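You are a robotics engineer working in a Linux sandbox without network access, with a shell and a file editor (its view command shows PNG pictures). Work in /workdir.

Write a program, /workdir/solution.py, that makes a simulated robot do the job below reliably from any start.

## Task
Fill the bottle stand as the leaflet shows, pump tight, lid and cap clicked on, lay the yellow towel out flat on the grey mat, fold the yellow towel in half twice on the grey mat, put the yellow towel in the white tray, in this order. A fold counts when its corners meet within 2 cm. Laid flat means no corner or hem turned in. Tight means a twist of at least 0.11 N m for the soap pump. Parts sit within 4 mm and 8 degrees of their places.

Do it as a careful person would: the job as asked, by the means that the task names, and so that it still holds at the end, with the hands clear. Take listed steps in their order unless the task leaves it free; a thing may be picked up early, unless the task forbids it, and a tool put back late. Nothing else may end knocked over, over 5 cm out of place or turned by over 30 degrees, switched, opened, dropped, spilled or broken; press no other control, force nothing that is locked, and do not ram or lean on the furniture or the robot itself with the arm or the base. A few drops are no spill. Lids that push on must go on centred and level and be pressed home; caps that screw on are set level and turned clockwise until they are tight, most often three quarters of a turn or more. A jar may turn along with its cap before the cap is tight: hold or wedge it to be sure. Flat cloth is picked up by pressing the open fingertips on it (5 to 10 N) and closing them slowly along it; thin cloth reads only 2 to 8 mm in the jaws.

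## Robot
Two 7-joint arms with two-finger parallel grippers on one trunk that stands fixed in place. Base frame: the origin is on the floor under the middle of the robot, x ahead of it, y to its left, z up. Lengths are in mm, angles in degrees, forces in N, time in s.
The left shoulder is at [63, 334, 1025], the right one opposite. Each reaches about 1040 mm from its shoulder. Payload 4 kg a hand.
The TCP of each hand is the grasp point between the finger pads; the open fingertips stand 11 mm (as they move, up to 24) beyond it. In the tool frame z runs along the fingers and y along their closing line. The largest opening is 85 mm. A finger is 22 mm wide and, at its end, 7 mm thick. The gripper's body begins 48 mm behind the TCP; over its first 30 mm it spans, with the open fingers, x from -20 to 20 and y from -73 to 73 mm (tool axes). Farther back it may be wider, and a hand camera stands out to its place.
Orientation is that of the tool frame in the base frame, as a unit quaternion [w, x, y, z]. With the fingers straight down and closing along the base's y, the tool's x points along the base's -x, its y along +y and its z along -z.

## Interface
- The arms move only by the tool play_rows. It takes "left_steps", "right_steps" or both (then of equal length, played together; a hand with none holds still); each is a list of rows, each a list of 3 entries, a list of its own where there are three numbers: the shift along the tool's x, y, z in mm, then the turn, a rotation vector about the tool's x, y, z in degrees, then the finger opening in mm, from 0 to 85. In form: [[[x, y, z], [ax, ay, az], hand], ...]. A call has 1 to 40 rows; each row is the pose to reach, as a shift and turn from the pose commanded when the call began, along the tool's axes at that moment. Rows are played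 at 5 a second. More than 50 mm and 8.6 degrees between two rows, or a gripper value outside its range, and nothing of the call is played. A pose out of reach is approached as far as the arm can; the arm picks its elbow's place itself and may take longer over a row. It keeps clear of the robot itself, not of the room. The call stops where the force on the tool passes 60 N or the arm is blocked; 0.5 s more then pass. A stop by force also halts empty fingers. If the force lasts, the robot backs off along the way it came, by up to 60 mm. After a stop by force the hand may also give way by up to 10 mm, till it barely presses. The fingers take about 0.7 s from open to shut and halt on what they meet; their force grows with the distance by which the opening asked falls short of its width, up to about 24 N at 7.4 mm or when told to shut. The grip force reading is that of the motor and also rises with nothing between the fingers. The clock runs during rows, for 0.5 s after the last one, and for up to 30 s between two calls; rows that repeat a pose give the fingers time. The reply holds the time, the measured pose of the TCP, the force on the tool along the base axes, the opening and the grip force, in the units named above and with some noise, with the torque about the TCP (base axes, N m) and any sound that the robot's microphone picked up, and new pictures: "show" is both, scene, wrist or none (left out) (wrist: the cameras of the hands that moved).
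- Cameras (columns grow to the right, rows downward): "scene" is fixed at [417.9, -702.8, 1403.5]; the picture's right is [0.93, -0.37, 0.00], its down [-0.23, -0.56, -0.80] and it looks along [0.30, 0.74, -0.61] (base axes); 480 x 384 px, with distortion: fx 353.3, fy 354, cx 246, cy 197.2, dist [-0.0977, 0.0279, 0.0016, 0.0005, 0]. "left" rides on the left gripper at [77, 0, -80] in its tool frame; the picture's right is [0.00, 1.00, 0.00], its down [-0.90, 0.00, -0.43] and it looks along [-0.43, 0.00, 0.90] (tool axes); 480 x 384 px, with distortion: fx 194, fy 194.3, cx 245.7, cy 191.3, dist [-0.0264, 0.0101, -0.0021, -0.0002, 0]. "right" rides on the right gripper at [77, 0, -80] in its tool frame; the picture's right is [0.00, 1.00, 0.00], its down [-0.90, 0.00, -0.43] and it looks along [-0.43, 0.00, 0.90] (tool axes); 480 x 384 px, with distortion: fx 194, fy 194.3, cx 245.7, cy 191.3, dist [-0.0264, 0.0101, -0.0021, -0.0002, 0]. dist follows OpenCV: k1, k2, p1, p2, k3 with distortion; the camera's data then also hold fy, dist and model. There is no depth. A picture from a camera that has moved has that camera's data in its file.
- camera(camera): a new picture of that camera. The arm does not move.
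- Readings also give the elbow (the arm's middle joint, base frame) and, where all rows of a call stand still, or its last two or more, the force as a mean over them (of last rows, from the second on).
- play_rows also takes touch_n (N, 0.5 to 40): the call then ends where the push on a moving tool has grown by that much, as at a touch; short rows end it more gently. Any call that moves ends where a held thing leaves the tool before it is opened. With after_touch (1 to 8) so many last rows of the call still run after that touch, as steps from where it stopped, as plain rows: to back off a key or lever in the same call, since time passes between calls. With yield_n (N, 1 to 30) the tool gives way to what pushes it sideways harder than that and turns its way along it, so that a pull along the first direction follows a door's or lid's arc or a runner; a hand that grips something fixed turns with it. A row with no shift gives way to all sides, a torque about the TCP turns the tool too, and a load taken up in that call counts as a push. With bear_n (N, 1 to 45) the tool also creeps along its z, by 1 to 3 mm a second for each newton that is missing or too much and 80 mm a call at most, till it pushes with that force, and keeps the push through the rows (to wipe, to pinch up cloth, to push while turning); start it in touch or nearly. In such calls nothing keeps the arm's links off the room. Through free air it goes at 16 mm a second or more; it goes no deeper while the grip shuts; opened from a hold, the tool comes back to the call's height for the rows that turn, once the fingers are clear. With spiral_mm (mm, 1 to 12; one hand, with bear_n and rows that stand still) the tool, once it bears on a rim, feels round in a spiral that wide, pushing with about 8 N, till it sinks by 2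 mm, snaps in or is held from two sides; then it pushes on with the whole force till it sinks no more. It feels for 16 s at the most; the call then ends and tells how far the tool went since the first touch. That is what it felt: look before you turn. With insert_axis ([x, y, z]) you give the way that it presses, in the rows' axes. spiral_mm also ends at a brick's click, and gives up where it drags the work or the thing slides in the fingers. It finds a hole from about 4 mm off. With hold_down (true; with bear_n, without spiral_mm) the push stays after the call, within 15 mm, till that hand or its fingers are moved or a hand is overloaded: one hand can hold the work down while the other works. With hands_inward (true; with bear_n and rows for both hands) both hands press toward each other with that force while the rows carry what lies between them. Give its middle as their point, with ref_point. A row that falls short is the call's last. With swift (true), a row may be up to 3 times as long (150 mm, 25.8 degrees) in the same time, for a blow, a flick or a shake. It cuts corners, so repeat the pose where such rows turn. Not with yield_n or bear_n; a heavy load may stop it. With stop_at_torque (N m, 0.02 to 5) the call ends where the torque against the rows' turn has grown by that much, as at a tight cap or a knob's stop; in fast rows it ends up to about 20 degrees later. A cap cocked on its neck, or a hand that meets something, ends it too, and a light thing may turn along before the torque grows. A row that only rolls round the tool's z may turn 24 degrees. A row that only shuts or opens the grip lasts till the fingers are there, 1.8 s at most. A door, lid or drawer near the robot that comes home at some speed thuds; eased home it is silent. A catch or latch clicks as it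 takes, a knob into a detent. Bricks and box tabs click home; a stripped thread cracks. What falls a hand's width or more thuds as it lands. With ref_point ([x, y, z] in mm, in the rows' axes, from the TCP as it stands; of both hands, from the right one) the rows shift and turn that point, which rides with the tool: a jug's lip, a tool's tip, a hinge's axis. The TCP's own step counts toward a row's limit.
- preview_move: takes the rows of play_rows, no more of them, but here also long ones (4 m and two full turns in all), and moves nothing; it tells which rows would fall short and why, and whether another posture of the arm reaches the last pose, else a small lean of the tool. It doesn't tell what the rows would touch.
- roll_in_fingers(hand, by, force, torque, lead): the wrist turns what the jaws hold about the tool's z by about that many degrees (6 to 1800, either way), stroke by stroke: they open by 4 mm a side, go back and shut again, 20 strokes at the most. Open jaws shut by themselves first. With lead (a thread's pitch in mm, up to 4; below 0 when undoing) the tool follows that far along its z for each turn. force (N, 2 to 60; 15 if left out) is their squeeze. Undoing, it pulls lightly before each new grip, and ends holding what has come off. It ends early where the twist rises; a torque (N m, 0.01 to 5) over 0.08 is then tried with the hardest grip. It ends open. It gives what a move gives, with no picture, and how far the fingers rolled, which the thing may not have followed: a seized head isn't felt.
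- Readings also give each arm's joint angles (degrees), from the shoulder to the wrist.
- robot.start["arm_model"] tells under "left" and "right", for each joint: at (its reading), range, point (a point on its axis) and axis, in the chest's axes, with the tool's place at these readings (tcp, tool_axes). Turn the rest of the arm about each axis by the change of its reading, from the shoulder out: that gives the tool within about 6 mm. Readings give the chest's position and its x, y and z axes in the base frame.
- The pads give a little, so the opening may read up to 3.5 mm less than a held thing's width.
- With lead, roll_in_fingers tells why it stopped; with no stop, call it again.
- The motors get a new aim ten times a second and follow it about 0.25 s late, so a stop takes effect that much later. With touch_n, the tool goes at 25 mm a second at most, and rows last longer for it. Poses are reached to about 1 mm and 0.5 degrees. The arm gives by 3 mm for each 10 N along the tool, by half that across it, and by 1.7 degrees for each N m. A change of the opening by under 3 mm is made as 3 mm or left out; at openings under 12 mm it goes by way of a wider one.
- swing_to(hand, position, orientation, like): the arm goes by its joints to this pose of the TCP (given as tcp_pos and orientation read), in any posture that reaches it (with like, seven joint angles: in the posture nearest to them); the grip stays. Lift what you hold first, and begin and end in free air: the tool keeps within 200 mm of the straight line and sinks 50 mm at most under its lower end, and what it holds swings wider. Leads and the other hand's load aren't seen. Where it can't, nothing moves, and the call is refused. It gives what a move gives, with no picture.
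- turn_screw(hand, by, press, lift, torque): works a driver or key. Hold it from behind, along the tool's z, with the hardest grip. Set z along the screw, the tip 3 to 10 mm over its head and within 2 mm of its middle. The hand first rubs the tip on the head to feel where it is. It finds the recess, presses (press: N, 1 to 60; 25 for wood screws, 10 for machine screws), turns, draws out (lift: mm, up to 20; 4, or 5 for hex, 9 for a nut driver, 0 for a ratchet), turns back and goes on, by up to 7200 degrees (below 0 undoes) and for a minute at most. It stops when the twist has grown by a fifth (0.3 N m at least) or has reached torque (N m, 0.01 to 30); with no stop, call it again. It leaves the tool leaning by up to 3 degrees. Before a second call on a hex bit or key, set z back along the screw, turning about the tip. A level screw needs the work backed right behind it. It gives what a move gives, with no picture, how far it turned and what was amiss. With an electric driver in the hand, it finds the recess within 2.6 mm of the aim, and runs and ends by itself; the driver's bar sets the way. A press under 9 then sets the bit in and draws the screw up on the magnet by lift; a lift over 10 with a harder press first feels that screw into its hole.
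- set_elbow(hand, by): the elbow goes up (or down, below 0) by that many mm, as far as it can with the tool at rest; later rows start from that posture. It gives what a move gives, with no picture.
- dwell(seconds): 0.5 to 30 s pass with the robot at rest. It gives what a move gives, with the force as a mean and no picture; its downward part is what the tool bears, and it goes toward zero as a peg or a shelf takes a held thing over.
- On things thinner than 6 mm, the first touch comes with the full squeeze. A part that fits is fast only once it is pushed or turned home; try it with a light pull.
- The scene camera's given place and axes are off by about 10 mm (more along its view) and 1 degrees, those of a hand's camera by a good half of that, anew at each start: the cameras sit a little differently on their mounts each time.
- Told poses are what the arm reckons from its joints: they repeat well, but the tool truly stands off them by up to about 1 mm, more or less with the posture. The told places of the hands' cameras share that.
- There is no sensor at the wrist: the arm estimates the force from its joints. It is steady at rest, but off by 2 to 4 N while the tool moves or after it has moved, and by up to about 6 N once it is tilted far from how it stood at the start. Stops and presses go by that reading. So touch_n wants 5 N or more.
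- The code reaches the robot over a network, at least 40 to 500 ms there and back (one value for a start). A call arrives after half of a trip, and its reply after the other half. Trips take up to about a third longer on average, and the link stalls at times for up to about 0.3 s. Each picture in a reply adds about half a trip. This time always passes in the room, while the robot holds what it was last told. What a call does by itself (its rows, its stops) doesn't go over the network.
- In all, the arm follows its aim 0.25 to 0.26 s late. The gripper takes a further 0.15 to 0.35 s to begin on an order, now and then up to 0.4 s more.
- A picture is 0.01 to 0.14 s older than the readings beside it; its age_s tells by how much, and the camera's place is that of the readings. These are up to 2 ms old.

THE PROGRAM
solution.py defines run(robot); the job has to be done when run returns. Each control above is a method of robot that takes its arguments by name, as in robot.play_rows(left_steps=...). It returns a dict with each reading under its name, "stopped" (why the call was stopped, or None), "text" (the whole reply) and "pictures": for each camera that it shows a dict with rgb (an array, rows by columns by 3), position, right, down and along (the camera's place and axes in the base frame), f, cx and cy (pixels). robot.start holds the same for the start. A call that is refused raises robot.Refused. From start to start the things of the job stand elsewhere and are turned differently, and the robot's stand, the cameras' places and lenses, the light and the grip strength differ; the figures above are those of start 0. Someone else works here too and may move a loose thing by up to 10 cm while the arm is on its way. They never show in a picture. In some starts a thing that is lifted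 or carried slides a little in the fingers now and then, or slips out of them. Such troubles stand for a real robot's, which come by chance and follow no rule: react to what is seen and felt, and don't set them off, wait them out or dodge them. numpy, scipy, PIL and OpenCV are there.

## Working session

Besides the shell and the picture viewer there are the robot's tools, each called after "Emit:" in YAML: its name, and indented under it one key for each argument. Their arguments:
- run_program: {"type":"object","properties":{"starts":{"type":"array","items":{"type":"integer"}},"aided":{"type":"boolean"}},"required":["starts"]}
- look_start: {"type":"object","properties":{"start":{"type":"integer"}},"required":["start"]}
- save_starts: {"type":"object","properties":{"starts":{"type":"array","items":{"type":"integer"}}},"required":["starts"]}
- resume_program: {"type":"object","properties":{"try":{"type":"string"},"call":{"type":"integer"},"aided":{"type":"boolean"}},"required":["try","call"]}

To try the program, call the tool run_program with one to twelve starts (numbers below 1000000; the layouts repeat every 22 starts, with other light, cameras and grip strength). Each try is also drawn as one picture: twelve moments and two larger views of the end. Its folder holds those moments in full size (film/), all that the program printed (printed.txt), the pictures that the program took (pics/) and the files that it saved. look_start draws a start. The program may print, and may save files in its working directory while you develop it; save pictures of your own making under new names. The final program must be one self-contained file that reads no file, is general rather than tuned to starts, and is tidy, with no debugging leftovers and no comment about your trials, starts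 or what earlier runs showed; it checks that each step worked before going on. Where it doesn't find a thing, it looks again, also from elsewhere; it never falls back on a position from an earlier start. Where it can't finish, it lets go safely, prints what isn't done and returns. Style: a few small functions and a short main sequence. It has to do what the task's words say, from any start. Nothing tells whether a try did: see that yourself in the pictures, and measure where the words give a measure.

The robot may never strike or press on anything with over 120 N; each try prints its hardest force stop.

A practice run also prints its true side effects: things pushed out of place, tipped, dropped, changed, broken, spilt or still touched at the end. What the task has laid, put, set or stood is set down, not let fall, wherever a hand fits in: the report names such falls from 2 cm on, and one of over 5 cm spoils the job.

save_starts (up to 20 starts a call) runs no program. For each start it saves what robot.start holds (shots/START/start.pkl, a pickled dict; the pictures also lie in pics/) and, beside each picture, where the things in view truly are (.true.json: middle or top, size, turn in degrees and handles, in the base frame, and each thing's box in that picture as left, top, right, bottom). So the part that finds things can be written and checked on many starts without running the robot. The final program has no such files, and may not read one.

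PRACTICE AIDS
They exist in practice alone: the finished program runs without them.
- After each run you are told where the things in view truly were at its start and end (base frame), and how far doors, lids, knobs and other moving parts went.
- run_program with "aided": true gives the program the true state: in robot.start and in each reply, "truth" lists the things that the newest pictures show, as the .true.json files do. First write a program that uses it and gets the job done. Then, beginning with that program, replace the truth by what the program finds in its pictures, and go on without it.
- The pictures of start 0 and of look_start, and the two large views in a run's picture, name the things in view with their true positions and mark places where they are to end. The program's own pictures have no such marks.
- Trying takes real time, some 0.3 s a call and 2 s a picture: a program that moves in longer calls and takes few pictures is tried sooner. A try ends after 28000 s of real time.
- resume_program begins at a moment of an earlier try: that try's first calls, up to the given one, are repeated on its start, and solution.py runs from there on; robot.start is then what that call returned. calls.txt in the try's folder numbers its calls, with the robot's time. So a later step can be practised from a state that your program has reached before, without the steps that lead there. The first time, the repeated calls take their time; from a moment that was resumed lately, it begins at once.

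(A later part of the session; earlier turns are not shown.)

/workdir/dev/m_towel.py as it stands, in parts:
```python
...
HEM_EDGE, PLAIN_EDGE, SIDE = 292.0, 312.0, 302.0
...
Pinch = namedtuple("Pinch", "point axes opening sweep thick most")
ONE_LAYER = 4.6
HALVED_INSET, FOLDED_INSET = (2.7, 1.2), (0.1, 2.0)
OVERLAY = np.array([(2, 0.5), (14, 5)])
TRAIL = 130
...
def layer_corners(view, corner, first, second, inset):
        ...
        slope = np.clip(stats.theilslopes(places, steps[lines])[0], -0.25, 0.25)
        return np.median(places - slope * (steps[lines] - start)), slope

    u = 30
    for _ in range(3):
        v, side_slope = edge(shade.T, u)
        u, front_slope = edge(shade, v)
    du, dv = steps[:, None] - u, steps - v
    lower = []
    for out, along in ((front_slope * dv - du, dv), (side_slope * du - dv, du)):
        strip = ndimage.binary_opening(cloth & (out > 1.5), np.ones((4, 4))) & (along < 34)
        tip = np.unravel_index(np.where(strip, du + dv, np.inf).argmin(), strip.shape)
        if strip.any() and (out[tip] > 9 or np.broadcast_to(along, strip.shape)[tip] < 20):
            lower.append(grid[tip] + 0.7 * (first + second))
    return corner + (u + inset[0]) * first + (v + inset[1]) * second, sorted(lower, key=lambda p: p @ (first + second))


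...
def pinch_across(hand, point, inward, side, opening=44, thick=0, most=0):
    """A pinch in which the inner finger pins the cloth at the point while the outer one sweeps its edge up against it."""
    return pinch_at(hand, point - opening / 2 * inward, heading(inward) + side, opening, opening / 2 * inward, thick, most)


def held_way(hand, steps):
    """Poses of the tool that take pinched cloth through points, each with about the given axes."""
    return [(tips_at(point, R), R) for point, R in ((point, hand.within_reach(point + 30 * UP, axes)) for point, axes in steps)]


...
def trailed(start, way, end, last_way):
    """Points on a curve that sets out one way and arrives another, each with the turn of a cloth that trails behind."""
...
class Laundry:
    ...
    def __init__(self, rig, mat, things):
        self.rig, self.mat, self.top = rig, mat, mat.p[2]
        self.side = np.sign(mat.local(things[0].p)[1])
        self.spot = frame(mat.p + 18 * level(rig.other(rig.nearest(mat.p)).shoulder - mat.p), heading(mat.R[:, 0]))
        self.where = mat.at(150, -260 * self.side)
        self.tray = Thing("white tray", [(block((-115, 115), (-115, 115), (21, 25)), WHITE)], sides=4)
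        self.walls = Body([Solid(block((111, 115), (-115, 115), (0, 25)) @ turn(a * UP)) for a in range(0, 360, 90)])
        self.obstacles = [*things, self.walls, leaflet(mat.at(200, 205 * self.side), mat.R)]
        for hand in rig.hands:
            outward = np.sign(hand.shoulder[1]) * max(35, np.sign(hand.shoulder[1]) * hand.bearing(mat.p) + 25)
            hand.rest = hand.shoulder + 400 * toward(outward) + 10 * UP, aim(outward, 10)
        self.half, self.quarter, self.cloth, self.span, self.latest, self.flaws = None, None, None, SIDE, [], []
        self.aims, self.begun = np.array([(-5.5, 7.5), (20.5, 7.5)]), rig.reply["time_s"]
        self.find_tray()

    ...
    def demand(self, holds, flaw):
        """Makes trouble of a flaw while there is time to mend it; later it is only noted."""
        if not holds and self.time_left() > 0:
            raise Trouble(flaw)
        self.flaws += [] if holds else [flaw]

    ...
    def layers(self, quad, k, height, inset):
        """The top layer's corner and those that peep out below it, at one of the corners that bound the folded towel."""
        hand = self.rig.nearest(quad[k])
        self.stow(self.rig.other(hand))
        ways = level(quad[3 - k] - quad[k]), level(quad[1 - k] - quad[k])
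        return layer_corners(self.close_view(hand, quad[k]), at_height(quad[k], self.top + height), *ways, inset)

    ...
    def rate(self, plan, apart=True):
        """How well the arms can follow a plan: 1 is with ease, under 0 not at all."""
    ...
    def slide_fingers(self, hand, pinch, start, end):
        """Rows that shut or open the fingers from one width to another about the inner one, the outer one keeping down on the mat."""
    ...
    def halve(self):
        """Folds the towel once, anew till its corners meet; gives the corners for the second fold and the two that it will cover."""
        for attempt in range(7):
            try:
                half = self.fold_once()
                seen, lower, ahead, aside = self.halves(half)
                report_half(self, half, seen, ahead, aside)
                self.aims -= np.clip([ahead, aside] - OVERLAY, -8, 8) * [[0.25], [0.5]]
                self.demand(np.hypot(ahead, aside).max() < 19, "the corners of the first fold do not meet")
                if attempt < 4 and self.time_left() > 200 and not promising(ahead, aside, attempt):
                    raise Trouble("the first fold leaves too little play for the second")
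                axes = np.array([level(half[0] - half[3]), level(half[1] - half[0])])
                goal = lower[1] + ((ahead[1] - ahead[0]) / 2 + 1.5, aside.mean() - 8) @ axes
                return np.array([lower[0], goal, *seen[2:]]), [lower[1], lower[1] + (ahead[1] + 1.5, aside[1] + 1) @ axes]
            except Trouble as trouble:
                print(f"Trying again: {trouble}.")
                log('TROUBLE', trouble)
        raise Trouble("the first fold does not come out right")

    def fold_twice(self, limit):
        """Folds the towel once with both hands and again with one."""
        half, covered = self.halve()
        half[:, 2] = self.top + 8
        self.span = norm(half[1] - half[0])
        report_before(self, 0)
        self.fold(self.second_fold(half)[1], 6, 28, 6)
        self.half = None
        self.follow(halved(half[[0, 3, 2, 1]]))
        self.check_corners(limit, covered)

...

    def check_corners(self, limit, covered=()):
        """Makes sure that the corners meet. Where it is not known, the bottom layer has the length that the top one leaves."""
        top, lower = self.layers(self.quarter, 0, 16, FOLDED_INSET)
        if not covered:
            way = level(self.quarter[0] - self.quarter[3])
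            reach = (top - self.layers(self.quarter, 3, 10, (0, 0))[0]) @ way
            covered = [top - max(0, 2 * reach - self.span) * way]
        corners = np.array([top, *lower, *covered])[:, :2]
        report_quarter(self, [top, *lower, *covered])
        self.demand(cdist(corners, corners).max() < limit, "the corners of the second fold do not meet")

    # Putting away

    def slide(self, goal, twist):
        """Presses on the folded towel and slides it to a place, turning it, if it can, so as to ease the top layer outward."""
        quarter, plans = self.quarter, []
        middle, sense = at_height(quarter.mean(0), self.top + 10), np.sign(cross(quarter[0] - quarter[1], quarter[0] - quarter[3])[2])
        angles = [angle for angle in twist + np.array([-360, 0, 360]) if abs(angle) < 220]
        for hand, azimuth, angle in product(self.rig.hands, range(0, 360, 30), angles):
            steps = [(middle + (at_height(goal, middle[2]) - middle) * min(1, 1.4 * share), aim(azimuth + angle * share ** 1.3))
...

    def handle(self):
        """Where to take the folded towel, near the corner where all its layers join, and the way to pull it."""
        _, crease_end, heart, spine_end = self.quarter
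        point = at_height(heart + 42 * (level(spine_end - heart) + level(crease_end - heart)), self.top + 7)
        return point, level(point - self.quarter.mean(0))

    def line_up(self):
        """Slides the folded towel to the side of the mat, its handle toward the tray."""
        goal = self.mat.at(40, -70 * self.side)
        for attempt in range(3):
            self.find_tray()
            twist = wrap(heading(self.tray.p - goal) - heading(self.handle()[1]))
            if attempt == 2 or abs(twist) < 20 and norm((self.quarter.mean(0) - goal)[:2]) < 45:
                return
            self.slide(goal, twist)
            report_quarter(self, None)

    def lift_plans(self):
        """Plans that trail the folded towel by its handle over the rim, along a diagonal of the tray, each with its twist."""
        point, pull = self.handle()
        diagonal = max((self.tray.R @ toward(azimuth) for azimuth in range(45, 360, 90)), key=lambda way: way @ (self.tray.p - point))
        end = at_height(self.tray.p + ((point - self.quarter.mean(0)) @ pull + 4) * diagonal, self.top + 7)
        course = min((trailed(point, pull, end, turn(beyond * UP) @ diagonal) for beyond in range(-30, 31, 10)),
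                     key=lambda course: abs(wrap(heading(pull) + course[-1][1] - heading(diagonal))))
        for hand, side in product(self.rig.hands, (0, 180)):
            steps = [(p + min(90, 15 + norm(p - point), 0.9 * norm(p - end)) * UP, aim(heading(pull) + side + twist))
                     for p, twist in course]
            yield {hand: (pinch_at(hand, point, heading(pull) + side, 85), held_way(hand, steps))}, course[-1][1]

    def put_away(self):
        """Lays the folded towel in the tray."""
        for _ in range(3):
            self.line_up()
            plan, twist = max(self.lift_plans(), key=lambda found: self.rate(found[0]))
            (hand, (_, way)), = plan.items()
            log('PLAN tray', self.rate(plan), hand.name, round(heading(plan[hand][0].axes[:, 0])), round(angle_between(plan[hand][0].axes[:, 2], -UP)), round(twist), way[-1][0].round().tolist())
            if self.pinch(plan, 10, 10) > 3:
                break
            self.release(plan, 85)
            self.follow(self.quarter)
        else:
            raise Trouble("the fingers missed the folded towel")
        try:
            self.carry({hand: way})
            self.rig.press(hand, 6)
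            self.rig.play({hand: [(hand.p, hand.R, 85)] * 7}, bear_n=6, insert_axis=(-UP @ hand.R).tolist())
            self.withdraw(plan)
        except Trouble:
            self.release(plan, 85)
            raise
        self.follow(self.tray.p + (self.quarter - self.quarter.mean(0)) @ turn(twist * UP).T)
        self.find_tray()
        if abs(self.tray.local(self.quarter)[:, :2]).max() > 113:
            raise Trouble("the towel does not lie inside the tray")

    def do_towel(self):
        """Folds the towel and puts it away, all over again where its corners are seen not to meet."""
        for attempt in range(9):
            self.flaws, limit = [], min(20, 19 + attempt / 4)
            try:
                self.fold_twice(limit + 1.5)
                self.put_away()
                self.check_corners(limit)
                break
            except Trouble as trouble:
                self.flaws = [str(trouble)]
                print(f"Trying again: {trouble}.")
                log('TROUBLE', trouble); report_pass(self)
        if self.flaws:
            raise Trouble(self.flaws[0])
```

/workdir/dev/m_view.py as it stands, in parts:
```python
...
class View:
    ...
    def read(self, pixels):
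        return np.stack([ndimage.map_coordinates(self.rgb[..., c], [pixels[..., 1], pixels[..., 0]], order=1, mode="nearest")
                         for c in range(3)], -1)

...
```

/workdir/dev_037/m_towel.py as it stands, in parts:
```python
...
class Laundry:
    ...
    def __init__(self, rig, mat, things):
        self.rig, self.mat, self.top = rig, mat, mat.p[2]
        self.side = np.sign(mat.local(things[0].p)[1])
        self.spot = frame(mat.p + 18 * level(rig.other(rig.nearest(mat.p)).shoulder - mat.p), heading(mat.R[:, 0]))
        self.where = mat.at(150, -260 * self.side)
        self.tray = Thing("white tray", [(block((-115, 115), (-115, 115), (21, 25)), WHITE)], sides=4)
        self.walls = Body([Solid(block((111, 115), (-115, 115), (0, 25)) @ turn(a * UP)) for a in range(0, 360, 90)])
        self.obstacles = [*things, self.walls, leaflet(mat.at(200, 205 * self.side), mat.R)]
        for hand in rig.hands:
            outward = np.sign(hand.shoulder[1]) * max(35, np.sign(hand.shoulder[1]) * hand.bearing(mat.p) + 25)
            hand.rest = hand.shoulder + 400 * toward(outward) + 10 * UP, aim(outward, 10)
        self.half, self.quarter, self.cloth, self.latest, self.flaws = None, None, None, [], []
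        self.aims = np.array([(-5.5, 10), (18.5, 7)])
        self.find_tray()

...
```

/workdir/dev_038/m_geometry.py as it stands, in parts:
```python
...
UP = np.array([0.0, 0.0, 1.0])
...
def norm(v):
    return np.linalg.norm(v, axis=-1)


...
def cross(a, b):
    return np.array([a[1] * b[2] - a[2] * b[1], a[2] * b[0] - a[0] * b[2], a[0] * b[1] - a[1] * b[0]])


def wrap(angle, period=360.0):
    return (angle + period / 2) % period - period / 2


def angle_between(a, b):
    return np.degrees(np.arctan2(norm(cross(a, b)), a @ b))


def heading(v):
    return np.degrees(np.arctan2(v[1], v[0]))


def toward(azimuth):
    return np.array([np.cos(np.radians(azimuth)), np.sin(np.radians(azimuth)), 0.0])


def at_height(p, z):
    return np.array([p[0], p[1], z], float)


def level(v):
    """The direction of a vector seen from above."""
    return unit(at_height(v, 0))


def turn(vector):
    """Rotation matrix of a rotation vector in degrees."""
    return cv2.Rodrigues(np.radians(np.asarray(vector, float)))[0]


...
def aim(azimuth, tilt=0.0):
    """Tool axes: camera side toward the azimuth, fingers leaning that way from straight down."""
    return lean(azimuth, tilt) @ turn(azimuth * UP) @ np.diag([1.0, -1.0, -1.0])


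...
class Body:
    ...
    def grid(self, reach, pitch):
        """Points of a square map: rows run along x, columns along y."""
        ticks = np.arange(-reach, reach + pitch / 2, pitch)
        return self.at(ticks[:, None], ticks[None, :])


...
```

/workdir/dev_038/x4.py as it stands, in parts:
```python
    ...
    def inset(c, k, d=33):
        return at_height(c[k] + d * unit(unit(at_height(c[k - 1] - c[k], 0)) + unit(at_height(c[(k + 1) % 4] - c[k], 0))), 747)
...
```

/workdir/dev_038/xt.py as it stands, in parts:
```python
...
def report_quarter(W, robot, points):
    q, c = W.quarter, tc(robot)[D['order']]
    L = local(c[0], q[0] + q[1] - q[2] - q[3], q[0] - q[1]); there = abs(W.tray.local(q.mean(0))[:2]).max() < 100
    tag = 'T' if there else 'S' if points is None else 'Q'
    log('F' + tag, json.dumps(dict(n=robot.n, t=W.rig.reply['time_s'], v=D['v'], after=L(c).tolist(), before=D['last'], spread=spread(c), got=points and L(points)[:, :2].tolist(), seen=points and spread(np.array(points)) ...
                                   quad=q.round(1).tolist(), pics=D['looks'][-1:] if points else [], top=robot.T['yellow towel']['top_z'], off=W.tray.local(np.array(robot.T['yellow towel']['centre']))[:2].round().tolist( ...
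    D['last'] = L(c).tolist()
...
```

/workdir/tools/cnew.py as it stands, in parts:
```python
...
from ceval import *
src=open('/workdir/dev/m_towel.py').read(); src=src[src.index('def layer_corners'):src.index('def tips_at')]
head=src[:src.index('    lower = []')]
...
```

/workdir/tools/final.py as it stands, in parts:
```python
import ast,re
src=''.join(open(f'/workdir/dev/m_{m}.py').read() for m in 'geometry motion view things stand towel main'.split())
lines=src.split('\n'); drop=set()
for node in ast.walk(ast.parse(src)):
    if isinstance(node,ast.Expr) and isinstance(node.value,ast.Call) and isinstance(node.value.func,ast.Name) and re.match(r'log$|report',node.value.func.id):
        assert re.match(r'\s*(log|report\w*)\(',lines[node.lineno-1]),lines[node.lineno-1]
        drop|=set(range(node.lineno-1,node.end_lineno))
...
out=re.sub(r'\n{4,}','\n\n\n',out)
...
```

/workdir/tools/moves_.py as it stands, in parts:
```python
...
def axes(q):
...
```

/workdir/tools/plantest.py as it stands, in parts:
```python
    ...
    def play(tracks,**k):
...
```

```bash
cd /workdir; python3 - <<'E'
p='dev/m_towel.py'; s=open(p).read()
def rep(a,b):
    global s
    assert s.count(a)==1,(s.count(a),a)
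    s=s.replace(a,b)
def between(a,b,new):
    global s
    i=s.index(a); j=s.index(b,i); s=s[:i]+new+s[j:]
rep("OVERLAY = np.array([(2, 0.5), (14, 5)])","OVERLAY = np.array([(0, 2), (14.5, 3.5)])")
rep("np.array([(-5.5, 7.5), (20.5, 7.5)])","np.array([(-7, 8.5), (21.5, 5.5)])")
rep("self.half, self.quarter, self.cloth, self.span, self.latest, self.flaws = None, None, None, SIDE, [], []","self.half, self.quarter, self.cloth, self.latest, self.flaws = None, None, None, [], []")
rep("        self.span = norm(half[1] - half[0])\n","")
between("    lower = []\n","    return corner + (u + inset[0])",'''    beyond = (np.maximum(front_slope * dv - du, side_slope * du - dv) > 1.5) & (np.maximum(du, dv) < 36)
    fine, coarse = (ndimage.gaussian_filter(cloth - 0.5, blur) for blur in (1.2, 4))
    bend = (0.3 * fine - coarse) * (beyond & (abs(fine) < 0.2) & (np.minimum(*np.gradient(coarse)) > 0))
    lower = grid[(bend > 0.062) & (bend == ndimage.maximum_filter(bend, 7))] + 0.7 * (first + second)
''')
rep("((ahead[1] - ahead[0]) / 2 + 1.5, aside.mean() - 8) @ axes","((ahead[1] - ahead[0]) / 2 + 4, aside.mean() - 11) @ axes")
between("    def check_corners(","    # Putting away",'''    def check_corners(self, limit, covered=()):
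        """Makes sure that the corners meet, those that show and those that are known to lie covered."""
        top, lower = self.layers(self.quarter, 0, 16, FOLDED_INSET)
        corners = np.array([top, *lower, *covered])[:, :2]
        report_quarter(self, [top, *lower, *covered])
        self.demand(len(corners) > 1 and cdist(corners, corners).max() < limit, "the corners of the second fold are not seen to meet")

''')
between("    def handle(","    def line_up(",'''    def handle(self):
        """Where to take the folded towel, and the way to pull it: about toward the corner where all its layers join."""
        _, crease_end, heart, spine_end = self.quarter
        pull = level(heart + 42 * (level(spine_end - heart) + level(crease_end - heart)) - self.quarter.mean(0))
        return at_height(heart - 89.5 * pull, self.top + 7), pull

''')
rep("Slides the folded towel to the side of the mat, its handle toward the tray.","Slides the folded towel to the side of the mat, its closed corner toward the tray.")
between("    def lift_plans(","    def put_away(",'''    def lift_plans(self):
        """Plans that pinch a pleat across the folded towel and trail it in along a diagonal of the tray, each with its twist."""
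        point, pull = self.handle()
        diagonal = max((self.tray.R @ toward(azimuth) for azimuth in range(45, 360, 90)), key=lambda way: way @ (self.tray.p - point))
        aside = np.sign(cross(UP, pull) @ (self.quarter[1] - point)) * cross(UP, diagonal)
        end = at_height(self.tray.p + ((point - self.quarter.mean(0)) @ pull + 7) * diagonal + 6 * aside, self.top + 7)
        course = min((trailed(point, pull, end, turn(beyond * UP) @ diagonal) for beyond in range(-30, 31, 10)),
                     key=lambda course: abs(wrap(heading(pull) + course[-1][1] - heading(diagonal))))
        for hand, side in product(self.rig.hands, (90, -90)):
            pinch = pinch_across(hand, point - PLEAT / 2 * pull, -pull, side, 85, PLEAT)
            offset = pinch.point + pinch.sweep + PLEAT / 2 * pull - point
            steps = [(p + turn(twist * UP) @ offset + min(62, 15 + norm(p - point), 0.9 * norm(p - end)) * UP,
                      aim(heading(-pull) + side + twist)) for p, twist in course]
            plan = {hand: (pinch, held_way(hand, steps))}
            yield self.rate(plan) - angle_between(pinch.axes[:, 2], -UP) / 500, plan, course[-1][1]

''')
rep("Plans that pinch a pleat across the folded towel and trail it in along a diagonal of the tray, each with its twist.","Plans that pinch a pleat across the folded towel and trail it in along a diagonal of the tray, with worth and twist.")
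rep("""            plan, twist = max(self.lift_plans(), key=lambda found: self.rate(found[0]))
            (hand, (_, way)), = plan.items()
""","""            _, plan, twist = max(self.lift_plans(), key=itemgetter(0))
            (hand, (pinch, way)), = plan.items()
""")
rep("if self.pinch(plan, 10, 10) > 3:","if self.pinch(plan, 10, 10) > 6:")
rep("self.rig.play({hand: [(hand.p, hand.R, 85)] * 7}, bear_n=6,","self.rig.play({hand: self.slide_fingers(hand, pinch, PLEAT, 85)}, bear_n=6,")
rep("ONE_LAYER = 4.6","ONE_LAYER, PLEAT = 4.6, 15")
rep("min(20, 19 + attempt / 4)","min(19.5, 18.5 + attempt / 4)")
rep("self.fold_twice(limit + 1.5)","self.fold_twice(limit + 1)")
open(p,'w').write(s)
E
cat tools/chain.py | head -60; python3 tools/final.py; (timeout 300 python3 tools/plantest.py &  timeout 300 python3 tools/ceval.py; wait)
```

```text
import json,glob,sys,numpy as np
rows=[]
for run in sys.argv[1].split(','):
  for p in sorted(glob.glob(f'/workdir/runs/{run}_start*/log.txt')):
    cur=None
    for l in open(p):
        if l[:3]=='F1 ':
            d=json.loads(l[3:]); A=np.array(d['after']); cur=dict(run=run,st=p.split('start')[1].split('/')[0],aim=d['aim'],got=d['got'],f=(A[2:]-A[:2])[:,:2],low=A[1,1]-A[0,1]); rows.append(cur)
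        elif l[:3] in('FQ ','FS ','FT ') and cur is not None:
            d=json.loads(l[3:]); cur.setdefault(l[:2],np.array(d['after'])[:,:2])
f=lambda c:str(np.asarray(c).round().astype(int).tolist()).replace(' ','')
if __name__=='__main__':
  for r in rows:
    s=' '.join(f"{k} a{f(r[k][1]-r[k][0])} b{f(r[k][2]-r[k][3])} m{f((r[k][2]+r[k][3]-r[k][0]-r[k][1])/2)}" for k in('FQ','FS','FT') if k in r)
    print(r['run'],r['st'],'aim',f(r['aim'][1]) if np.ndim(r['aim'])==2 else r['aim'],'f',f(r['f']),r['low'],s)
2026 lines, longest 138
== T 67 median -0.9 within2 40 under 10 over 4 [(17, 2, 26), (18, 4, 30), (19, 4, 35)] good 42
== Q 51 median 0.1 within2 21 under 17 over 4 [(17, 5, 33), (18, 5, 36), (19, 5, 36)] good 43
START 0 [ 632. -280.  740.] -87.0
    PLAN fold 0.3360000000000001 -4.314141673657594 [('left', 86, 0, 0, 8), ('right', -91, 0, 0, 16)]
    PLAN lay 0 0.30343014963306064 [[846.0, -76.0], [846.0, 236.0]] [('right', -179, True, [819.0, -39.0, 777.0]), ('left', -1, True, [822.0, 197.0, 777.0])]
    PLAN fold 0.32800000000000007 -4.563933152563038 [('left', 85, 0, 0, 8), ('right', 90, 0, 0, 18)]
    PLAN fold 0.31513064639384925 -89.26782542243619 [('left', 1, 8, 30, 21)]
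   chir -1.0 [[135.0, -167.0], [-15.0, -166.0], [-15.0, -10.0], [133.0, -10.0]]
   C
    PLAN slide 0.336 left -60 16 116 -1.0 [12, 10, 10, 8, 8, 8]
    PLAN tray 0.36800000000000005 right 143 8 1 [626.0, -308.0, 775.0]
    11.3 s [[-86.0, 67.0], [62.0, 88.0], [85.0, -66.0], [-61.0, -88.0]]
    PLAN unfold 0 0.31200000000000006 ['right'] [[625.0, 232.0], [625.0, -68.0]]
    PLAN lay 0 0.3892 [[625.0, 232.0], [625.0, -68.0]] [('left', 0, True, [573.0, 190.0, 775.0]), ('right', 0, True, [573.0, -30.0, 775.0])]
START 21 [ 197. -708.  740.] -137.0
    PLAN fold -0.025509681467957773 -135.98313840555107 [('left', -46, 12, 0, 31), ('right', 131, 0, 0, 0)]
    PLAN lay 0 0.27199999999999996 [[277.0, -504.0], [484.0, -711.0]] [('left', -90, False, [314.0, -489.0, 776.0]), ('right', 45, True, [476.0, -662.0, 775.0])]
    PLAN fold 0.0013536469537150787 -135.2677353387022 [('left', -45, 12, 0, 31), ('right', -49, 0, 0, 0)]
    PLAN fold 0.3694714147053664 135.78214635405666 [('right', -134, 8, 30, 0)]
   chir -1.0 [[-164.0, -155.0], [-163.0, 5.0], [-17.0, 5.0], [-18.0, -153.0]]
   C
    PLAN slide 0.4 right 0 0 -163 -1.0 [0, 0, 0, 0, 0, 0]
    PLAN slide 0.4 right 0 0 -21 -1.0 [0, 0, 0, 0, 0, 0]
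    PLAN tray 0.4 right -65 0 -17 [171.0, -713.0, 775.0]
    13.0 s [[-87.0, 66.0], [73.0, 80.0], [86.0, -66.0], [-72.0, -80.0]]
    PLAN unfold 0 0.386 ['right'] [[545.0, -337.0], [333.0, -549.0]]
    PLAN lay 0 0.27199999999999996 [[545.0, -337.0], [333.0, -549.0]] [('left', -46, True, [319.0, -497.0, 774.0]), ('right', -45, True, [479.0, -665.0, 775.0])]
```

```bash
cd /workdir; python3 -m py_compile solution.py && (python3 -m pyflakes solution.py 2>/dev/null; grep -nE '\blog\(|report|self\.span' solution.py | grep -v np.log; sed -n '/def lift_plans/,/def do_towel/p' solution.py); rm -rf dev_040; cp -r dev dev_040; cp solution.py solution_040.py
```

```text
    def lift_plans(self):
        """Plans that pinch a pleat across the folded towel and trail it in along a diagonal of the tray, with worth and twist."""
        point, pull = self.handle()
        diagonal = max((self.tray.R @ toward(azimuth) for azimuth in range(45, 360, 90)), key=lambda way: way @ (self.tray.p - point))
        aside = np.sign(cross(UP, pull) @ (self.quarter[1] - point)) * cross(UP, diagonal)
        end = at_height(self.tray.p + ((point - self.quarter.mean(0)) @ pull + 7) * diagonal + 6 * aside, self.top + 7)
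        course = min((trailed(point, pull, end, turn(beyond * UP) @ diagonal) for beyond in range(-30, 31, 10)),
                     key=lambda course: abs(wrap(heading(pull) + course[-1][1] - heading(diagonal))))
        for hand, side in product(self.rig.hands, (90, -90)):
            pinch = pinch_across(hand, point - PLEAT / 2 * pull, -pull, side, 85, PLEAT)
            offset = pinch.point + pinch.sweep + PLEAT / 2 * pull - point
            steps = [(p + turn(twist * UP) @ offset + min(62, 15 + norm(p - point), 0.9 * norm(p - end)) * UP,
                      aim(heading(-pull) + side + twist)) for p, twist in course]
            plan = {hand: (pinch, held_way(hand, steps))}
            yield self.rate(plan) - angle_between(pinch.axes[:, 2], -UP) / 500, plan, course[-1][1]

    def put_away(self):
        """Lays the folded towel in the tray."""
        for _ in range(3):
            self.line_up()
            _, plan, twist = max(self.lift_plans(), key=itemgetter(0))
            (hand, (pinch, way)), = plan.items()
            if self.pinch(plan, 10, 10) > 6:
                break
            self.release(plan, 85)
            self.follow(self.quarter)
        else:
            raise Trouble("the fingers missed the folded towel")
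        try:
            self.carry({hand: way})
            self.rig.press(hand, 6)
            self.rig.play({hand: self.slide_fingers(hand, pinch, PLEAT, 85)}, bear_n=6, insert_axis=(-UP @ hand.R).tolist())
            self.withdraw(plan)
        except Trouble:
            self.release(plan, 85)
            raise
        self.follow(self.tray.p + (self.quarter - self.quarter.mean(0)) @ turn(twist * UP).T)
        self.find_tray()
        if abs(self.tray.local(self.quarter)[:, :2]).max() > 113:
            raise Trouble("the towel does not lie inside the tray")

    def do_towel(self):
```

Emit:
run_program:
  starts: [221,222,223,224,225,226,227,228,229,230,238,241]

```text
start 221: the program ran to its end; ended at 1246 s after 465 calls; force stops 0; side effects: none; picture: runs/040_start221/film.png
truly, at the start (base frame, mm): soap bottle middle [636.0, 553.0, 791.0], turned 134.0 degrees; freshener jar middle [530.0, 497.0, 767.0], turned -52.0 degrees; gargle bottle middle [659.0, 327.0, 784.0], turned 175.0 degrees; soap pump middle [553.0, 405.0, 752.0], turned -159.0 degrees; vented lid middle [537.0, 605.0, 749.0], turned 24.0 degrees; dosing cap middle [596.0, 326.0, 752.0], turned 9.0 degrees; yellow towel middle [925.0, -183.0, 759.0], its own corners [[901.0, -207.0, 743.0], [941.0, -290.0, 744.0], [1000.0, -63.0, 743.0], [777.0, -116.0, 744.0]], 36% lying open; grey mat top [715.0, 90.0, 744.0], turned -90.0 degrees; white tray top [626.0, -247.0, 744.0], turned -90.0 degrees; pump holder middle [655.0, 410.0, 791.0], turned -90.0 degrees; white tray middle [626.0, -247.0, 752.0], turned -90.0 degrees
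truly, at the end (base frame, mm): soap bottle middle [761.0, 478.0, 797.0], turned -92.0 degrees; freshener jar middle [762.0, 410.0, 773.0], turned -88.0 degrees; gargle bottle middle [762.0, 344.0, 790.0], turned -94.0 degrees; soap pump middle [752.0, 478.0, 818.0], turned -92.0 degrees; vented lid middle [762.0, 410.0, 801.0], turned 89.0 degrees; dosing cap middle [762.0, 344.0, 825.0], turned -4.0 degrees; yellow towel middle [628.0, -240.0, 757.0], its own corners [[694.0, -168.0, 753.0], [696.0, -156.0, 748.0], [684.0, -168.0, 764.0], [698.0, -170.0, 760.0]], 26% lying open; grey mat top [715.0, 90.0, 744.0], turned -90.0 degrees; white tray top [626.0, -247.0, 744.0], turned -90.0 degrees; pump holder middle [655.0, 410.0, 791.0], turned -90.0 degrees
Trying again: the freshener jar has moved.
The job is done.

start 222: the program ran to its end; ended at 3246 s after 1440 calls; force stops 0; side effects: none; picture: runs/040_start222/film.png
truly, at the start (base frame, mm): soap bottle middle [693.0, 617.0, 791.0], turned 82.0 degrees; freshener jar middle [666.0, 504.0, 767.0], turned 101.0 degrees; gargle bottle middle [634.0, 327.0, 784.0], turned 13.0 degrees; soap pump middle [638.0, 428.0, 759.0], turned -29.0 degrees; vented lid middle [546.0, 441.0, 749.0], turned -177.0 degrees; dosing cap middle [566.0, 360.0, 752.0], turned 143.0 degrees; yellow towel middle [877.0, -194.0, 760.0], its own corners [[849.0, -217.0, 743.0], [897.0, -289.0, 743.0], [902.0, -82.0, 748.0], [740.0, -127.0, 774.0]], 35% lying open; grey mat top [715.0, 90.0, 744.0], turned -90.0 degrees; white tray top [645.0, -245.0, 744.0], turned -90.0 degrees; pump holder middle [669.0, 428.0, 791.0], turned -78.0 degrees; white tray middle [645.0, -245.0, 752.0], turned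 -90.0 degrees; bottle stand middle [760.0, 413.0, 753.0], turned -90.0 degrees
truly, at the end (base frame, mm): soap bottle middle [760.0, 478.0, 797.0], turned -92.0 degrees; freshener jar middle [760.0, 409.0, 773.0], turned -94.0 degrees; gargle bottle middle [760.0, 343.0, 790.0], turned -87.0 degrees; soap pump middle [751.0, 478.0, 818.0], turned -92.0 degrees; vented lid middle [759.0, 409.0, 802.0], turned 90.0 degrees; dosing cap middle [760.0, 343.0, 825.0], turned 141.0 degrees; yellow towel middle [692.0, 45.0, 749.0], its own corners [[839.0, 191.0, 749.0], [545.0, 192.0, 747.0], [605.0, -32.0, 747.0], [840.0, -95.0, 747.0]], 90% lying open; grey mat top [715.0, 90.0, 744.0], turned -90.0 degrees; white tray top [645.0, -245.0, 744.0], turned -90.0 degrees; pump holder middle [669.0, 428.0, 791.0], turned -78.0 degrees
Trying again: the arm finds no way.
Trying again: the corners of the second fold are not seen to meet.
Trying again: the fingers missed the towel.
Trying again: the corners of the second fold are not seen to meet.
Trying again: the corners of the second fold are not seen to meet.
Trying again: the corners of the second fold are not seen to meet.
Trying again: the towel does not lie flat.
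Not done: the towel is not folded and in the tray (it took too long).

start 223: the program ran to its end; ended at 1366 s after 627 calls; force stops 0; side effects: none; picture: runs/040_start223/film.png
truly, at the start (base frame, mm): soap bottle middle [681.0, 643.0, 791.0], turned 97.0 degrees; freshener jar middle [547.0, 464.0, 767.0], turned 97.0 degrees; gargle bottle middle [639.0, 309.0, 784.0], turned -121.0 degrees; soap pump middle [632.0, 415.0, 752.0], turned -64.0 degrees; vented lid middle [557.0, 321.0, 749.0], turned -113.0 degrees; dosing cap middle [671.0, 530.0, 752.0], turned 136.0 degrees; yellow towel middle [937.0, -196.0, 757.0], its own corners [[906.0, -217.0, 743.0], [943.0, -298.0, 744.0], [1008.0, -88.0, 743.0], [791.0, -118.0, 744.0]], 40% lying open; grey mat top [715.0, 90.0, 744.0], turned -90.0 degrees; white tray top [637.0, -268.0, 744.0], turned -94.0 degrees; white tray middle [637.0, -268.0, 752.0], turned -94.0 degrees; pump holder middle [658.0, 411.0, 791.0], turned -93.0 degrees; bottle stand middle [760.0, 413.0, 753.0], turned -90.0 degrees
truly, at the end (base frame, mm): soap bottle middle [761.0, 478.0, 797.0], turned -92.0 degrees; freshener jar middle [761.0, 411.0, 773.0], turned -91.0 degrees; gargle bottle middle [761.0, 344.0, 790.0], turned -91.0 degrees; soap pump middle [751.0, 478.0, 818.0], turned -89.0 degrees; vented lid middle [761.0, 411.0, 802.0], turned -90.0 degrees; dosing cap middle [762.0, 344.0, 826.0], turned -45.0 degrees; yellow towel middle [635.0, -261.0, 758.0], its own corners [[693.0, -177.0, 752.0], [693.0, -185.0, 747.0], [680.0, -179.0, 767.0], [696.0, -172.0, 756.0]], 26% lying open; grey mat top [715.0, 90.0, 744.0], turned -90.0 degrees; white tray top [637.0, -268.0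, 744.0], turned -94.0 degrees; pump holder middle [658.0, 411.0, 791.0], turned -93.0 degrees
Trying again: the first fold leaves too little play for the second.
Trying again: the corners of the second fold are not seen to meet.
The job is done.

start 224: the program ran to its end; ended at 1112 s after 466 calls; force stops 0; side effects: none; picture: runs/040_start224/film.png
truly, at the start (base frame, mm): soap bottle middle [671.0, 495.0, 791.0], turned -91.0 degrees; freshener jar middle [604.0, 317.0, 767.0], turned -155.0 degrees; gargle bottle middle [563.0, 510.0, 784.0], turned -87.0 degrees; soap pump middle [624.0, 412.0, 811.0], turned -113.0 degrees; vented lid middle [624.0, 610.0, 749.0], turned 159.0 degrees; dosing cap middle [547.0, 620.0, 752.0], turned -35.0 degrees; yellow towel middle [877.0, -195.0, 760.0], its own corners [[849.0, -217.0, 743.0], [896.0, -289.0, 743.0], [902.0, -82.0, 748.0], [736.0, -127.0, 771.0]], 35% lying open; grey mat top [715.0, 90.0, 744.0], turned -90.0 degrees; white tray top [641.0, -256.0, 744.0], turned -90.0 degrees; pump holder middle [632.0, 409.0, 791.0], turned -113.0 degrees; white tray middle [641.0, -256.0, 752.0], turned -90.0 degrees; bottle stand middle [760.0, 413.0, 753.0], turned -90.0 degrees
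truly, at the end (base frame, mm): soap bottle middle [761.0, 478.0, 797.0], turned -92.0 degrees; freshener jar middle [760.0, 409.0, 773.0], turned -90.0 degrees; gargle bottle middle [761.0, 344.0, 790.0], turned -90.0 degrees; soap pump middle [751.0, 478.0, 818.0], turned -91.0 degrees; vented lid middle [760.0, 410.0, 802.0], turned 92.0 degrees; dosing cap middle [761.0, 344.0, 825.0], turned -30.0 degrees; yellow towel middle [637.0, -250.0, 757.0], its own corners [[705.0, -177.0, 752.0], [707.0, -180.0, 747.0], [694.0, -179.0, 768.0], [707.0, -172.0, 757.0]], 25% lying open; grey mat top [715.0, 90.0, 744.0], turned -90.0 degrees; white tray top [637.0, -256.0, 744.0], turned -89.0 degrees; pump holder middle [632.0, 409.0, 791.0], turned -113.0 degrees
Trying again: a move stopped: stopped in row 5 (left hand): the held thing left the tool; the commanded pose is now the measured one.
Trying again: the dosing cap has moved.
Trying again: a move stopped: stopped in row 16 (left hand): the held thing left the tool; the commanded pose is now the measured one.
The job is done.

start 225: the program ran to its end; ended at 1824 s after 805 calls; force stops 0; side effects: none; picture: runs/040_start225/film.png
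truly, at the start (base frame, mm): soap bottle middle [637.0, 380.0, 791.0], turned 61.0 degrees; freshener jar middle [591.0, 291.0, 767.0], turned -81.0 degrees; gargle bottle middle [621.0, 130.0, 784.0], turned -76.0 degrees; soap pump middle [508.0, 372.0, 752.0], turned 103.0 degrees; vented lid middle [541.0, 189.0, 749.0], turned -83.0 degrees; dosing cap middle [539.0, 113.0, 752.0], turned -142.0 degrees; yellow towel middle [944.0, -442.0, 759.0], its own corners [[912.0, -443.0, 743.0], [939.0, -536.0, 743.0], [1068.0, -354.0, 744.0], [847.0, -320.0, 744.0]], 39% lying open; grey mat top [715.0, -110.0, 744.0], turned -90.0 degrees; white tray top [626.0, -435.0, 744.0], turned -91.0 degrees; pump holder middle [655.0, 210.0, 791.0], turned -90.0 degrees; bottle stand middle [760.0, 213.0, 753.0], turned -90.0 degrees; white tray middle [626.0, -435.0, 752.0], turned -91.0 degrees
truly, at the end (base frame, mm): soap bottle middle [761.0, 278.0, 797.0], turned -92.0 degrees; freshener jar middle [761.0, 211.0, 773.0], turned -90.0 degrees; gargle bottle middle [760.0, 144.0, 790.0], turned -90.0 degrees; soap pump middle [751.0, 278.0, 818.0], turned -92.0 degrees; vented lid middle [761.0, 211.0, 801.0], turned -91.0 degrees; dosing cap middle [761.0, 144.0, 826.0], turned -144.0 degrees; yellow towel middle [627.0, -421.0, 758.0], its own corners [[693.0, -353.0, 755.0], [701.0, -343.0, 750.0], [688.0, -359.0, 773.0], [695.0, -345.0, 761.0]], 25% lying open; grey mat top [715.0, -110.0, 744.0], turned -90.0 degrees; white tray top [625.0, -436.0, 744.0], turned -91.0 degrees; white tray middle [625.0, -436.0, 752.0], turned -91.0 degrees
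Trying again: a move stopped: stopped in row 9 (left hand): the held thing left the tool; the commanded pose is now the measured one.
Trying again: the corners of the first fold do not meet.
Trying again: the corners of the second fold are not seen to meet.
Trying again: the corners of the second fold are not seen to meet.
The job is done.

start 226: the program ran to its end; ended at 1034 s after 432 calls; force stops 0; side effects: none; picture: runs/040_start226/film.png
truly, at the start (base frame, mm): soap bottle middle [681.0, 462.0, 791.0], turned -5.0 degrees; freshener jar middle [702.0, 629.0, 767.0], turned 99.0 degrees; gargle bottle middle [670.0, 343.0, 784.0], turned -67.0 degrees; soap pump middle [582.0, 332.0, 811.0], turned -96.0 degrees; vented lid middle [554.0, 425.0, 749.0], turned 46.0 degrees; dosing cap middle [538.0, 529.0, 752.0], turned -80.0 degrees; yellow towel middle [945.0, -211.0, 761.0], its own corners [[906.0, -226.0, 743.0], [973.0, -305.0, 743.0], [1001.0, -77.0, 743.0], [830.0, -128.0, 743.0]], 33% lying open; grey mat top [715.0, 90.0, 744.0], turned -90.0 degrees; white tray top [632.0, -256.0, 744.0], turned -95.0 degrees; pump holder middle [591.0, 331.0, 791.0], turned -96.0 degrees; white tray middle [632.0, -256.0, 752.0], turned -95.0 degrees; bottle stand middle [760.0, 413.0, 753.0], turned -90.0 degrees
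truly, at the end (base frame, mm): soap bottle middle [761.0, 478.0, 797.0], turned -92.0 degrees; gargle bottle middle [760.0, 343.0, 790.0], turned -94.0 degrees; soap pump middle [751.0, 478.0, 818.0], turned -93.0 degrees; yellow towel middle [626.0, -249.0, 759.0], its own corners [[677.0, -169.0, 752.0], [674.0, -170.0, 747.0], [679.0, -167.0, 764.0], [693.0, -162.0, 753.0]], 25% lying open; grey mat top [715.0, 90.0, 744.0], turned -90.0 degrees; white tray top [632.0, -256.0, 744.0], turned -95.0 degrees; pump holder middle [591.0, 331.0, 791.0], turned -96.0 degrees
The job is done.

start 227: the program ran to its end; ended at 998 s after 467 calls; force stops 0; side effects: none; picture: runs/040_start227/film.png
truly, at the start (base frame, mm): soap bottle middle [535.0, 387.0, 791.0], turned -85.0 degrees; freshener jar middle [692.0, 607.0, 767.0], turned -52.0 degrees; gargle bottle middle [667.0, 321.0, 784.0], turned -94.0 degrees; soap pump middle [665.0, 468.0, 752.0], turned 41.0 degrees; vented lid middle [586.0, 583.0, 749.0], turned 122.0 degrees; dosing cap middle [550.0, 454.0, 752.0], turned -1.0 degrees; yellow towel middle [940.0, -180.0, 759.0], its own corners [[910.0, -195.0, 743.0], [945.0, -278.0, 743.0], [1005.0, -63.0, 744.0], [793.0, -103.0, 746.0]], 36% lying open; grey mat top [715.0, 90.0, 744.0], turned -90.0 degrees; white tray top [640.0, -284.0, 744.0], turned -88.0 degrees; white tray middle [640.0, -284.0, 752.0], turned -88.0 degrees
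truly, at the end (base frame, mm): soap bottle middle [761.0, 478.0, 797.0], turned -92.0 degrees; freshener jar middle [762.0, 411.0, 773.0], turned -92.0 degrees; gargle bottle middle [762.0, 343.0, 790.0], turned -90.0 degrees; soap pump middle [752.0, 478.0, 818.0], turned -92.0 degrees; vented lid middle [762.0, 411.0, 801.0], turned 90.0 degrees; dosing cap middle [762.0, 343.0, 825.0], turned 119.0 degrees; yellow towel middle [642.0, -274.0, 757.0], its own corners [[704.0, -201.0, 753.0], [705.0, -191.0, 748.0], [694.0, -197.0, 764.0], [708.0, -195.0, 756.0]], 25% lying open; grey mat top [715.0, 90.0, 744.0], turned -90.0 degrees; white tray top [640.0, -284.0, 744.0], turned -88.0 degrees; pump holder middle [650.0, 398.0, 791.0], turned -100.0 degrees
The job is done.

start 228: the program ran to its end; ended at 2701 s after 1235 calls; force stops 0; side effects: none; picture: runs/040_start228/film.png
truly, at the start (base frame, mm): soap bottle middle [655.0, 498.0, 791.0], turned -90.0 degrees; freshener jar middle [569.0, 585.0, 767.0], turned -96.0 degrees; gargle bottle middle [630.0, 341.0, 784.0], turned -102.0 degrees; soap pump middle [487.0, 556.0, 752.0], turned 155.0 degrees; vented lid middle [567.0, 498.0, 749.0], turned -141.0 degrees; dosing cap middle [536.0, 361.0, 752.0], turned -123.0 degrees; yellow towel middle [943.0, -196.0, 760.0], its own corners [[909.0, -218.0, 743.0], [985.0, -288.0, 743.0], [978.0, -51.0, 744.0], [808.0, -168.0, 743.0]], 35% lying open; grey mat top [715.0, 90.0, 744.0], turned -90.0 degrees; white tray top [637.0, -283.0, 744.0], turned -88.0 degrees; pump holder middle [655.0, 410.0, 791.0], turned -90.0 degrees; bottle stand middle [760.0, 413.0, 753.0], turned -90.0 degrees; white tray middle [637.0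, -283.0, 752.0], turned -88.0 degrees
truly, at the end (base frame, mm): soap bottle middle [760.0, 477.0, 797.0], turned -90.0 degrees; freshener jar middle [760.0, 409.0, 773.0], turned -88.0 degrees; gargle bottle middle [761.0, 343.0, 790.0], turned -90.0 degrees; soap pump middle [487.0, 556.0, 752.0], turned 155.0 degrees; vented lid middle [760.0, 409.0, 801.0], turned 91.0 degrees; dosing cap middle [761.0, 342.0, 826.0], turned 71.0 degrees; yellow towel middle [642.0, -275.0, 758.0], its own corners [[700.0, -214.0, 768.0], [702.0, -187.0, 748.0], [708.0, -205.0, 753.0], [711.0, -201.0, 758.0]], 25% lying open; grey mat top [715.0, 90.0, 744.0], turned -90.0 degrees; white tray top [636.0, -283.0, 744.0], turned -88.0 degrees; pump holder middle [655.0, 410.0, 791.0], turned -90.0 degrees
Trying again: a move stopped: stopped in row 6 (left hand): the held thing left the tool; the commanded pose is now the measured one.
Trying again: the arm finds no way.
Trying again: the arm finds no way.
Trying again: the arm finds no way.
Trying again: the arm finds no way.
Trying again: the arm finds no way.
Trying again: the arm finds no way.
Trying again: the arm finds no way.
Trying again: the arm finds no way.
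Trying again: the arm finds no way.
Trying again: the corners of the second fold are not seen to meet.
Trying again: a move stopped: stopped in row 8 (left hand): the held thing left the tool; the commanded pose is now the measured one.
Trying again: a move stopped: out of reach.
Trying again: a move stopped: stopped in row 7 (right hand): the held thing left the tool; the commanded pose is now the measured one.
Trying again: the arm finds no way.
Trying again: the corners of the first fold do not meet.
Trying again: the corners of the first fold do not meet.
Trying again: the fingers missed the towel.
Trying again: the fingers missed the towel.
Trying again: the corners of the second fold are not seen to meet.
Not done: the soap pump is not tight (the soap pump does not get to its place); the towel is not folded and in the tray (the corners of the second fold are not seen to meet).

start 229: the program ran to its end; ended at 980 s after 422 calls; force stops 0; side effects: none; picture: runs/040_start229/film.png
truly, at the start (base frame, mm): soap bottle middle [655.0, 498.0, 791.0], turned -90.0 degrees; freshener jar middle [554.0, 430.0, 767.0], turned -86.0 degrees; gargle bottle middle [674.0, 326.0, 784.0], turned -90.0 degrees; soap pump middle [702.0, 574.0, 752.0], turned 179.0 degrees; vented lid middle [553.0, 353.0, 749.0], turned 106.0 degrees; dosing cap middle [592.0, 547.0, 752.0], turned -88.0 degrees; yellow towel middle [931.0, -183.0, 759.0], its own corners [[890.0, -199.0, 743.0], [958.0, -278.0, 743.0], [970.0, -43.0, 744.0], [800.0, -101.0, 747.0]], 37% lying open; grey mat top [715.0, 90.0, 744.0], turned -90.0 degrees; white tray top [641.0, -293.0, 744.0], turned -92.0 degrees; pump holder middle [655.0, 410.0, 791.0], turned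 -90.0 degrees; white tray middle [641.0, -293.0, 752.0], turned -92.0 degrees; bottle stand middle [760.0, 413.0, 753.0], turned -90.0 degrees
truly, at the end (base frame, mm): soap bottle middle [760.0, 478.0, 797.0], turned -92.0 degrees; freshener jar middle [760.0, 410.0, 773.0], turned -89.0 degrees; gargle bottle middle [760.0, 344.0, 790.0], turned -90.0 degrees; soap pump middle [751.0, 478.0, 818.0], turned -91.0 degrees; vented lid middle [760.0, 410.0, 801.0], turned 91.0 degrees; dosing cap middle [760.0, 344.0, 825.0], turned -86.0 degrees; yellow towel middle [642.0, -289.0, 756.0], its own corners [[705.0, -210.0, 753.0], [704.0, -204.0, 748.0], [689.0, -211.0, 765.0], [707.0, -206.0, 759.0]], 25% lying open; grey mat top [715.0, 90.0, 744.0], turned -90.0 degrees; white tray top [641.0, -293.0, 744.0], turned -92.0 degrees; pump holder middle [655.0, 410.0, 791.0], turned -90.0 degrees
The job is done.

start 230: the program ran to its end; ended at 42 s after 14 calls; force stops 0; side effects: none; picture: runs/040_start230/film.png
truly, at the start (base frame, mm): soap bottle middle [695.0, 632.0, 791.0], turned -168.0 degrees; freshener jar middle [594.0, 623.0, 767.0], turned -24.0 degrees; gargle bottle middle [660.0, 328.0, 784.0], turned -90.0 degrees; soap pump middle [653.0, 480.0, 752.0], turned 164.0 degrees; vented lid middle [560.0, 431.0, 749.0], turned -89.0 degrees; dosing cap middle [572.0, 360.0, 752.0], turned 174.0 degrees; yellow towel middle [917.0, -198.0, 759.0], its own corners [[883.0, -223.0, 743.0], [926.0, -299.0, 743.0], [996.0, -85.0, 745.0], [785.0, -95.0, 749.0]], 37% lying open; grey mat top [715.0, 90.0, 744.0], turned -90.0 degrees; white tray top [645.0, -245.0, 744.0], turned -90.0 degrees; white tray middle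 [645.0, -245.0, 752.0], turned -90.0 degrees; pump holder middle [652.0, 395.0, 791.0], turned -86.0 degrees; bottle stand middle [760.0, 413.0, 753.0], turned -90.0 degrees
truly, at the end (base frame, mm): soap bottle middle [695.0, 632.0, 791.0], turned -168.0 degrees; freshener jar middle [594.0, 623.0, 767.0], turned -24.0 degrees; gargle bottle middle [660.0, 328.0, 784.0], turned -90.0 degrees; soap pump middle [653.0, 480.0, 752.0], turned 164.0 degrees; vented lid middle [560.0, 431.0, 749.0], turned -89.0 degrees; dosing cap middle [572.0, 360.0, 752.0], turned 174.0 degrees; yellow towel middle [917.0, -198.0, 759.0], its own corners [[883.0, -223.0, 743.0], [926.0, -299.0, 743.0], [996.0, -85.0, 745.0], [785.0, -95.0, 749.0]], 37% lying open; grey mat top [715.0, 90.0, 744.0], turned -90.0 degrees; white tray top [645.0, -245.0, 744.0], turned -90.0 degrees; pump holder middle [652.0, 395.0, 791.0], turned -86.0 degrees; white tray middle [645.0, -245.0, 752.0], turned -90.0 degrees; bottle stand middle [760.0, 413.0, 753.0], turned -90.0 degrees
Not done: no step was begun (the mat's edges are not to be seen).

start 238: the program ran to its end; ended at 2834 s after 1241 calls; force stops 0; side effects: none; picture: runs/040_start238/film.png
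truly, at the start (base frame, mm): soap bottle middle [870.0, -208.0, 791.0], turned 21.0 degrees; freshener jar middle [721.0, -88.0, 767.0], turned 125.0 degrees; gargle bottle middle [628.0, -300.0, 784.0], turned -141.0 degrees; soap pump middle [662.0, -124.0, 752.0], turned -132.0 degrees; vented lid middle [548.0, -178.0, 749.0], turned -21.0 degrees; dosing cap middle [583.0, -250.0, 752.0], turned -177.0 degrees; yellow towel middle [468.0, -842.0, 758.0], its own corners [[424.0, -835.0, 743.0], [402.0, -918.0, 743.0], [593.0, -803.0, 743.0], [414.0, -684.0, 749.0]], 41% lying open; grey mat top [499.0, -513.0, 744.0], turned -135.0 degrees; white tray top [182.0, -719.0, 744.0], turned -138.0 degrees; pump holder middle [679.0, -192.0, 791.0], turned -140.0 degrees; white tray middle [182.0, -719.0, 752.0], turned -138.0 degrees
truly, at the end (base frame, mm): soap bottle middle [805.0, -270.0, 797.0], turned -137.0 degrees; freshener jar middle [756.0, -318.0, 773.0], turned -131.0 degrees; gargle bottle middle [711.0, -365.0, 790.0], turned -135.0 degrees; soap pump middle [800.0, -262.0, 818.0], turned -146.0 degrees; vented lid middle [756.0, -318.0, 801.0], turned -137.0 degrees; dosing cap middle [711.0, -365.0, 825.0], turned 134.0 degrees; yellow towel middle [196.0, -716.0, 757.0], its own corners [[303.0, -698.0, 747.0], [280.0, -703.0, 770.0], [290.0, -709.0, 762.0], [300.0, -699.0, 753.0]], 26% lying open; grey mat top [499.0, -513.0, 744.0], turned -135.0 degrees; white tray top [182.0, -719.0, 744.0], turned -138.0 degrees; white tray middle [182.0, -719.0, 752.0], turned -138.0 degrees
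Trying again: the dosing cap has moved.
Trying again: the corners of the first fold do not meet.
Trying again: the corners of the first fold do not meet.
Trying again: the corners of the second fold are not seen to meet.
Trying again: the corners of the second fold are not seen to meet.
Trying again: the corners of the first fold do not meet.
Trying again: the fingers missed the towel.
Trying again: the corners of the first fold do not meet.
Trying again: the towel has slipped out of the fingers.
Trying again: the towel has slipped out of the fingers.
Not done: the towel is not folded and in the tray (the corners of the second fold are not seen to meet).

start 241: the program ran to its end; ended at 2650 s after 1145 calls; force stops 0; side effects: none; picture: runs/040_start241/film.png
truly, at the start (base frame, mm): soap bottle middle [703.0, -115.0, 791.0], turned 159.0 degrees; freshener jar middle [627.0, -170.0, 767.0], turned -114.0 degrees; gargle bottle middle [905.0, -186.0, 784.0], turned -131.0 degrees; soap pump middle [739.0, -181.0, 752.0], turned 41.0 degrees; vented lid middle [635.0, -296.0, 749.0], turned -168.0 degrees; dosing cap middle [577.0, -244.0, 752.0], turned 150.0 degrees; yellow towel middle [436.0, -889.0, 759.0], its own corners [[386.0, -865.0, 743.0], [368.0, -952.0, 743.0], [582.0, -913.0, 745.0], [446.0, -743.0, 743.0]], 36% lying open; grey mat top [499.0, -513.0, 744.0], turned -135.0 degrees; white tray top [197.0, -708.0, 744.0], turned -137.0 degrees; leaflet middle [834.0, -634.0, 873.0], turned -127.0 degrees
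truly, at the end (base frame, mm): soap bottle middle [805.0, -270.0, 797.0], turned -137.0 degrees; freshener jar middle [757.0, -318.0, 773.0], turned -135.0 degrees; gargle bottle middle [712.0, -364.0, 790.0], turned -136.0 degrees; soap pump middle [799.0, -263.0, 818.0], turned -135.0 degrees; vented lid middle [758.0, -318.0, 802.0], turned 46.0 degrees; dosing cap middle [712.0, -364.0, 825.0], turned 104.0 degrees; yellow towel middle [204.0, -711.0, 758.0], its own corners [[302.0, -724.0, 747.0], [306.0, -719.0, 752.0], [306.0, -715.0, 757.0], [297.0, -704.0, 769.0]], 24% lying open; grey mat top [499.0, -513.0, 744.0], turned -135.0 degrees; white tray top [197.0, -708.0, 744.0], turned -137.0 degrees; white tray middle [197.0, -708.0, 752.0], turned -137.0 degrees
Trying again: the fingers missed a layer of the towel.
Trying again: the corners of the first fold do not meet.
Trying again: the corners of the first fold do not meet.
Trying again: the corners of the second fold are not seen to meet.
Trying again: the corners of the second fold are not seen to meet.
Trying again: the corners of the first fold do not meet.
Trying again: a corner of the folded towel is turned in.
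Not done: the towel is not folded and in the tray (the corners of the second fold are not seen to meet).
```

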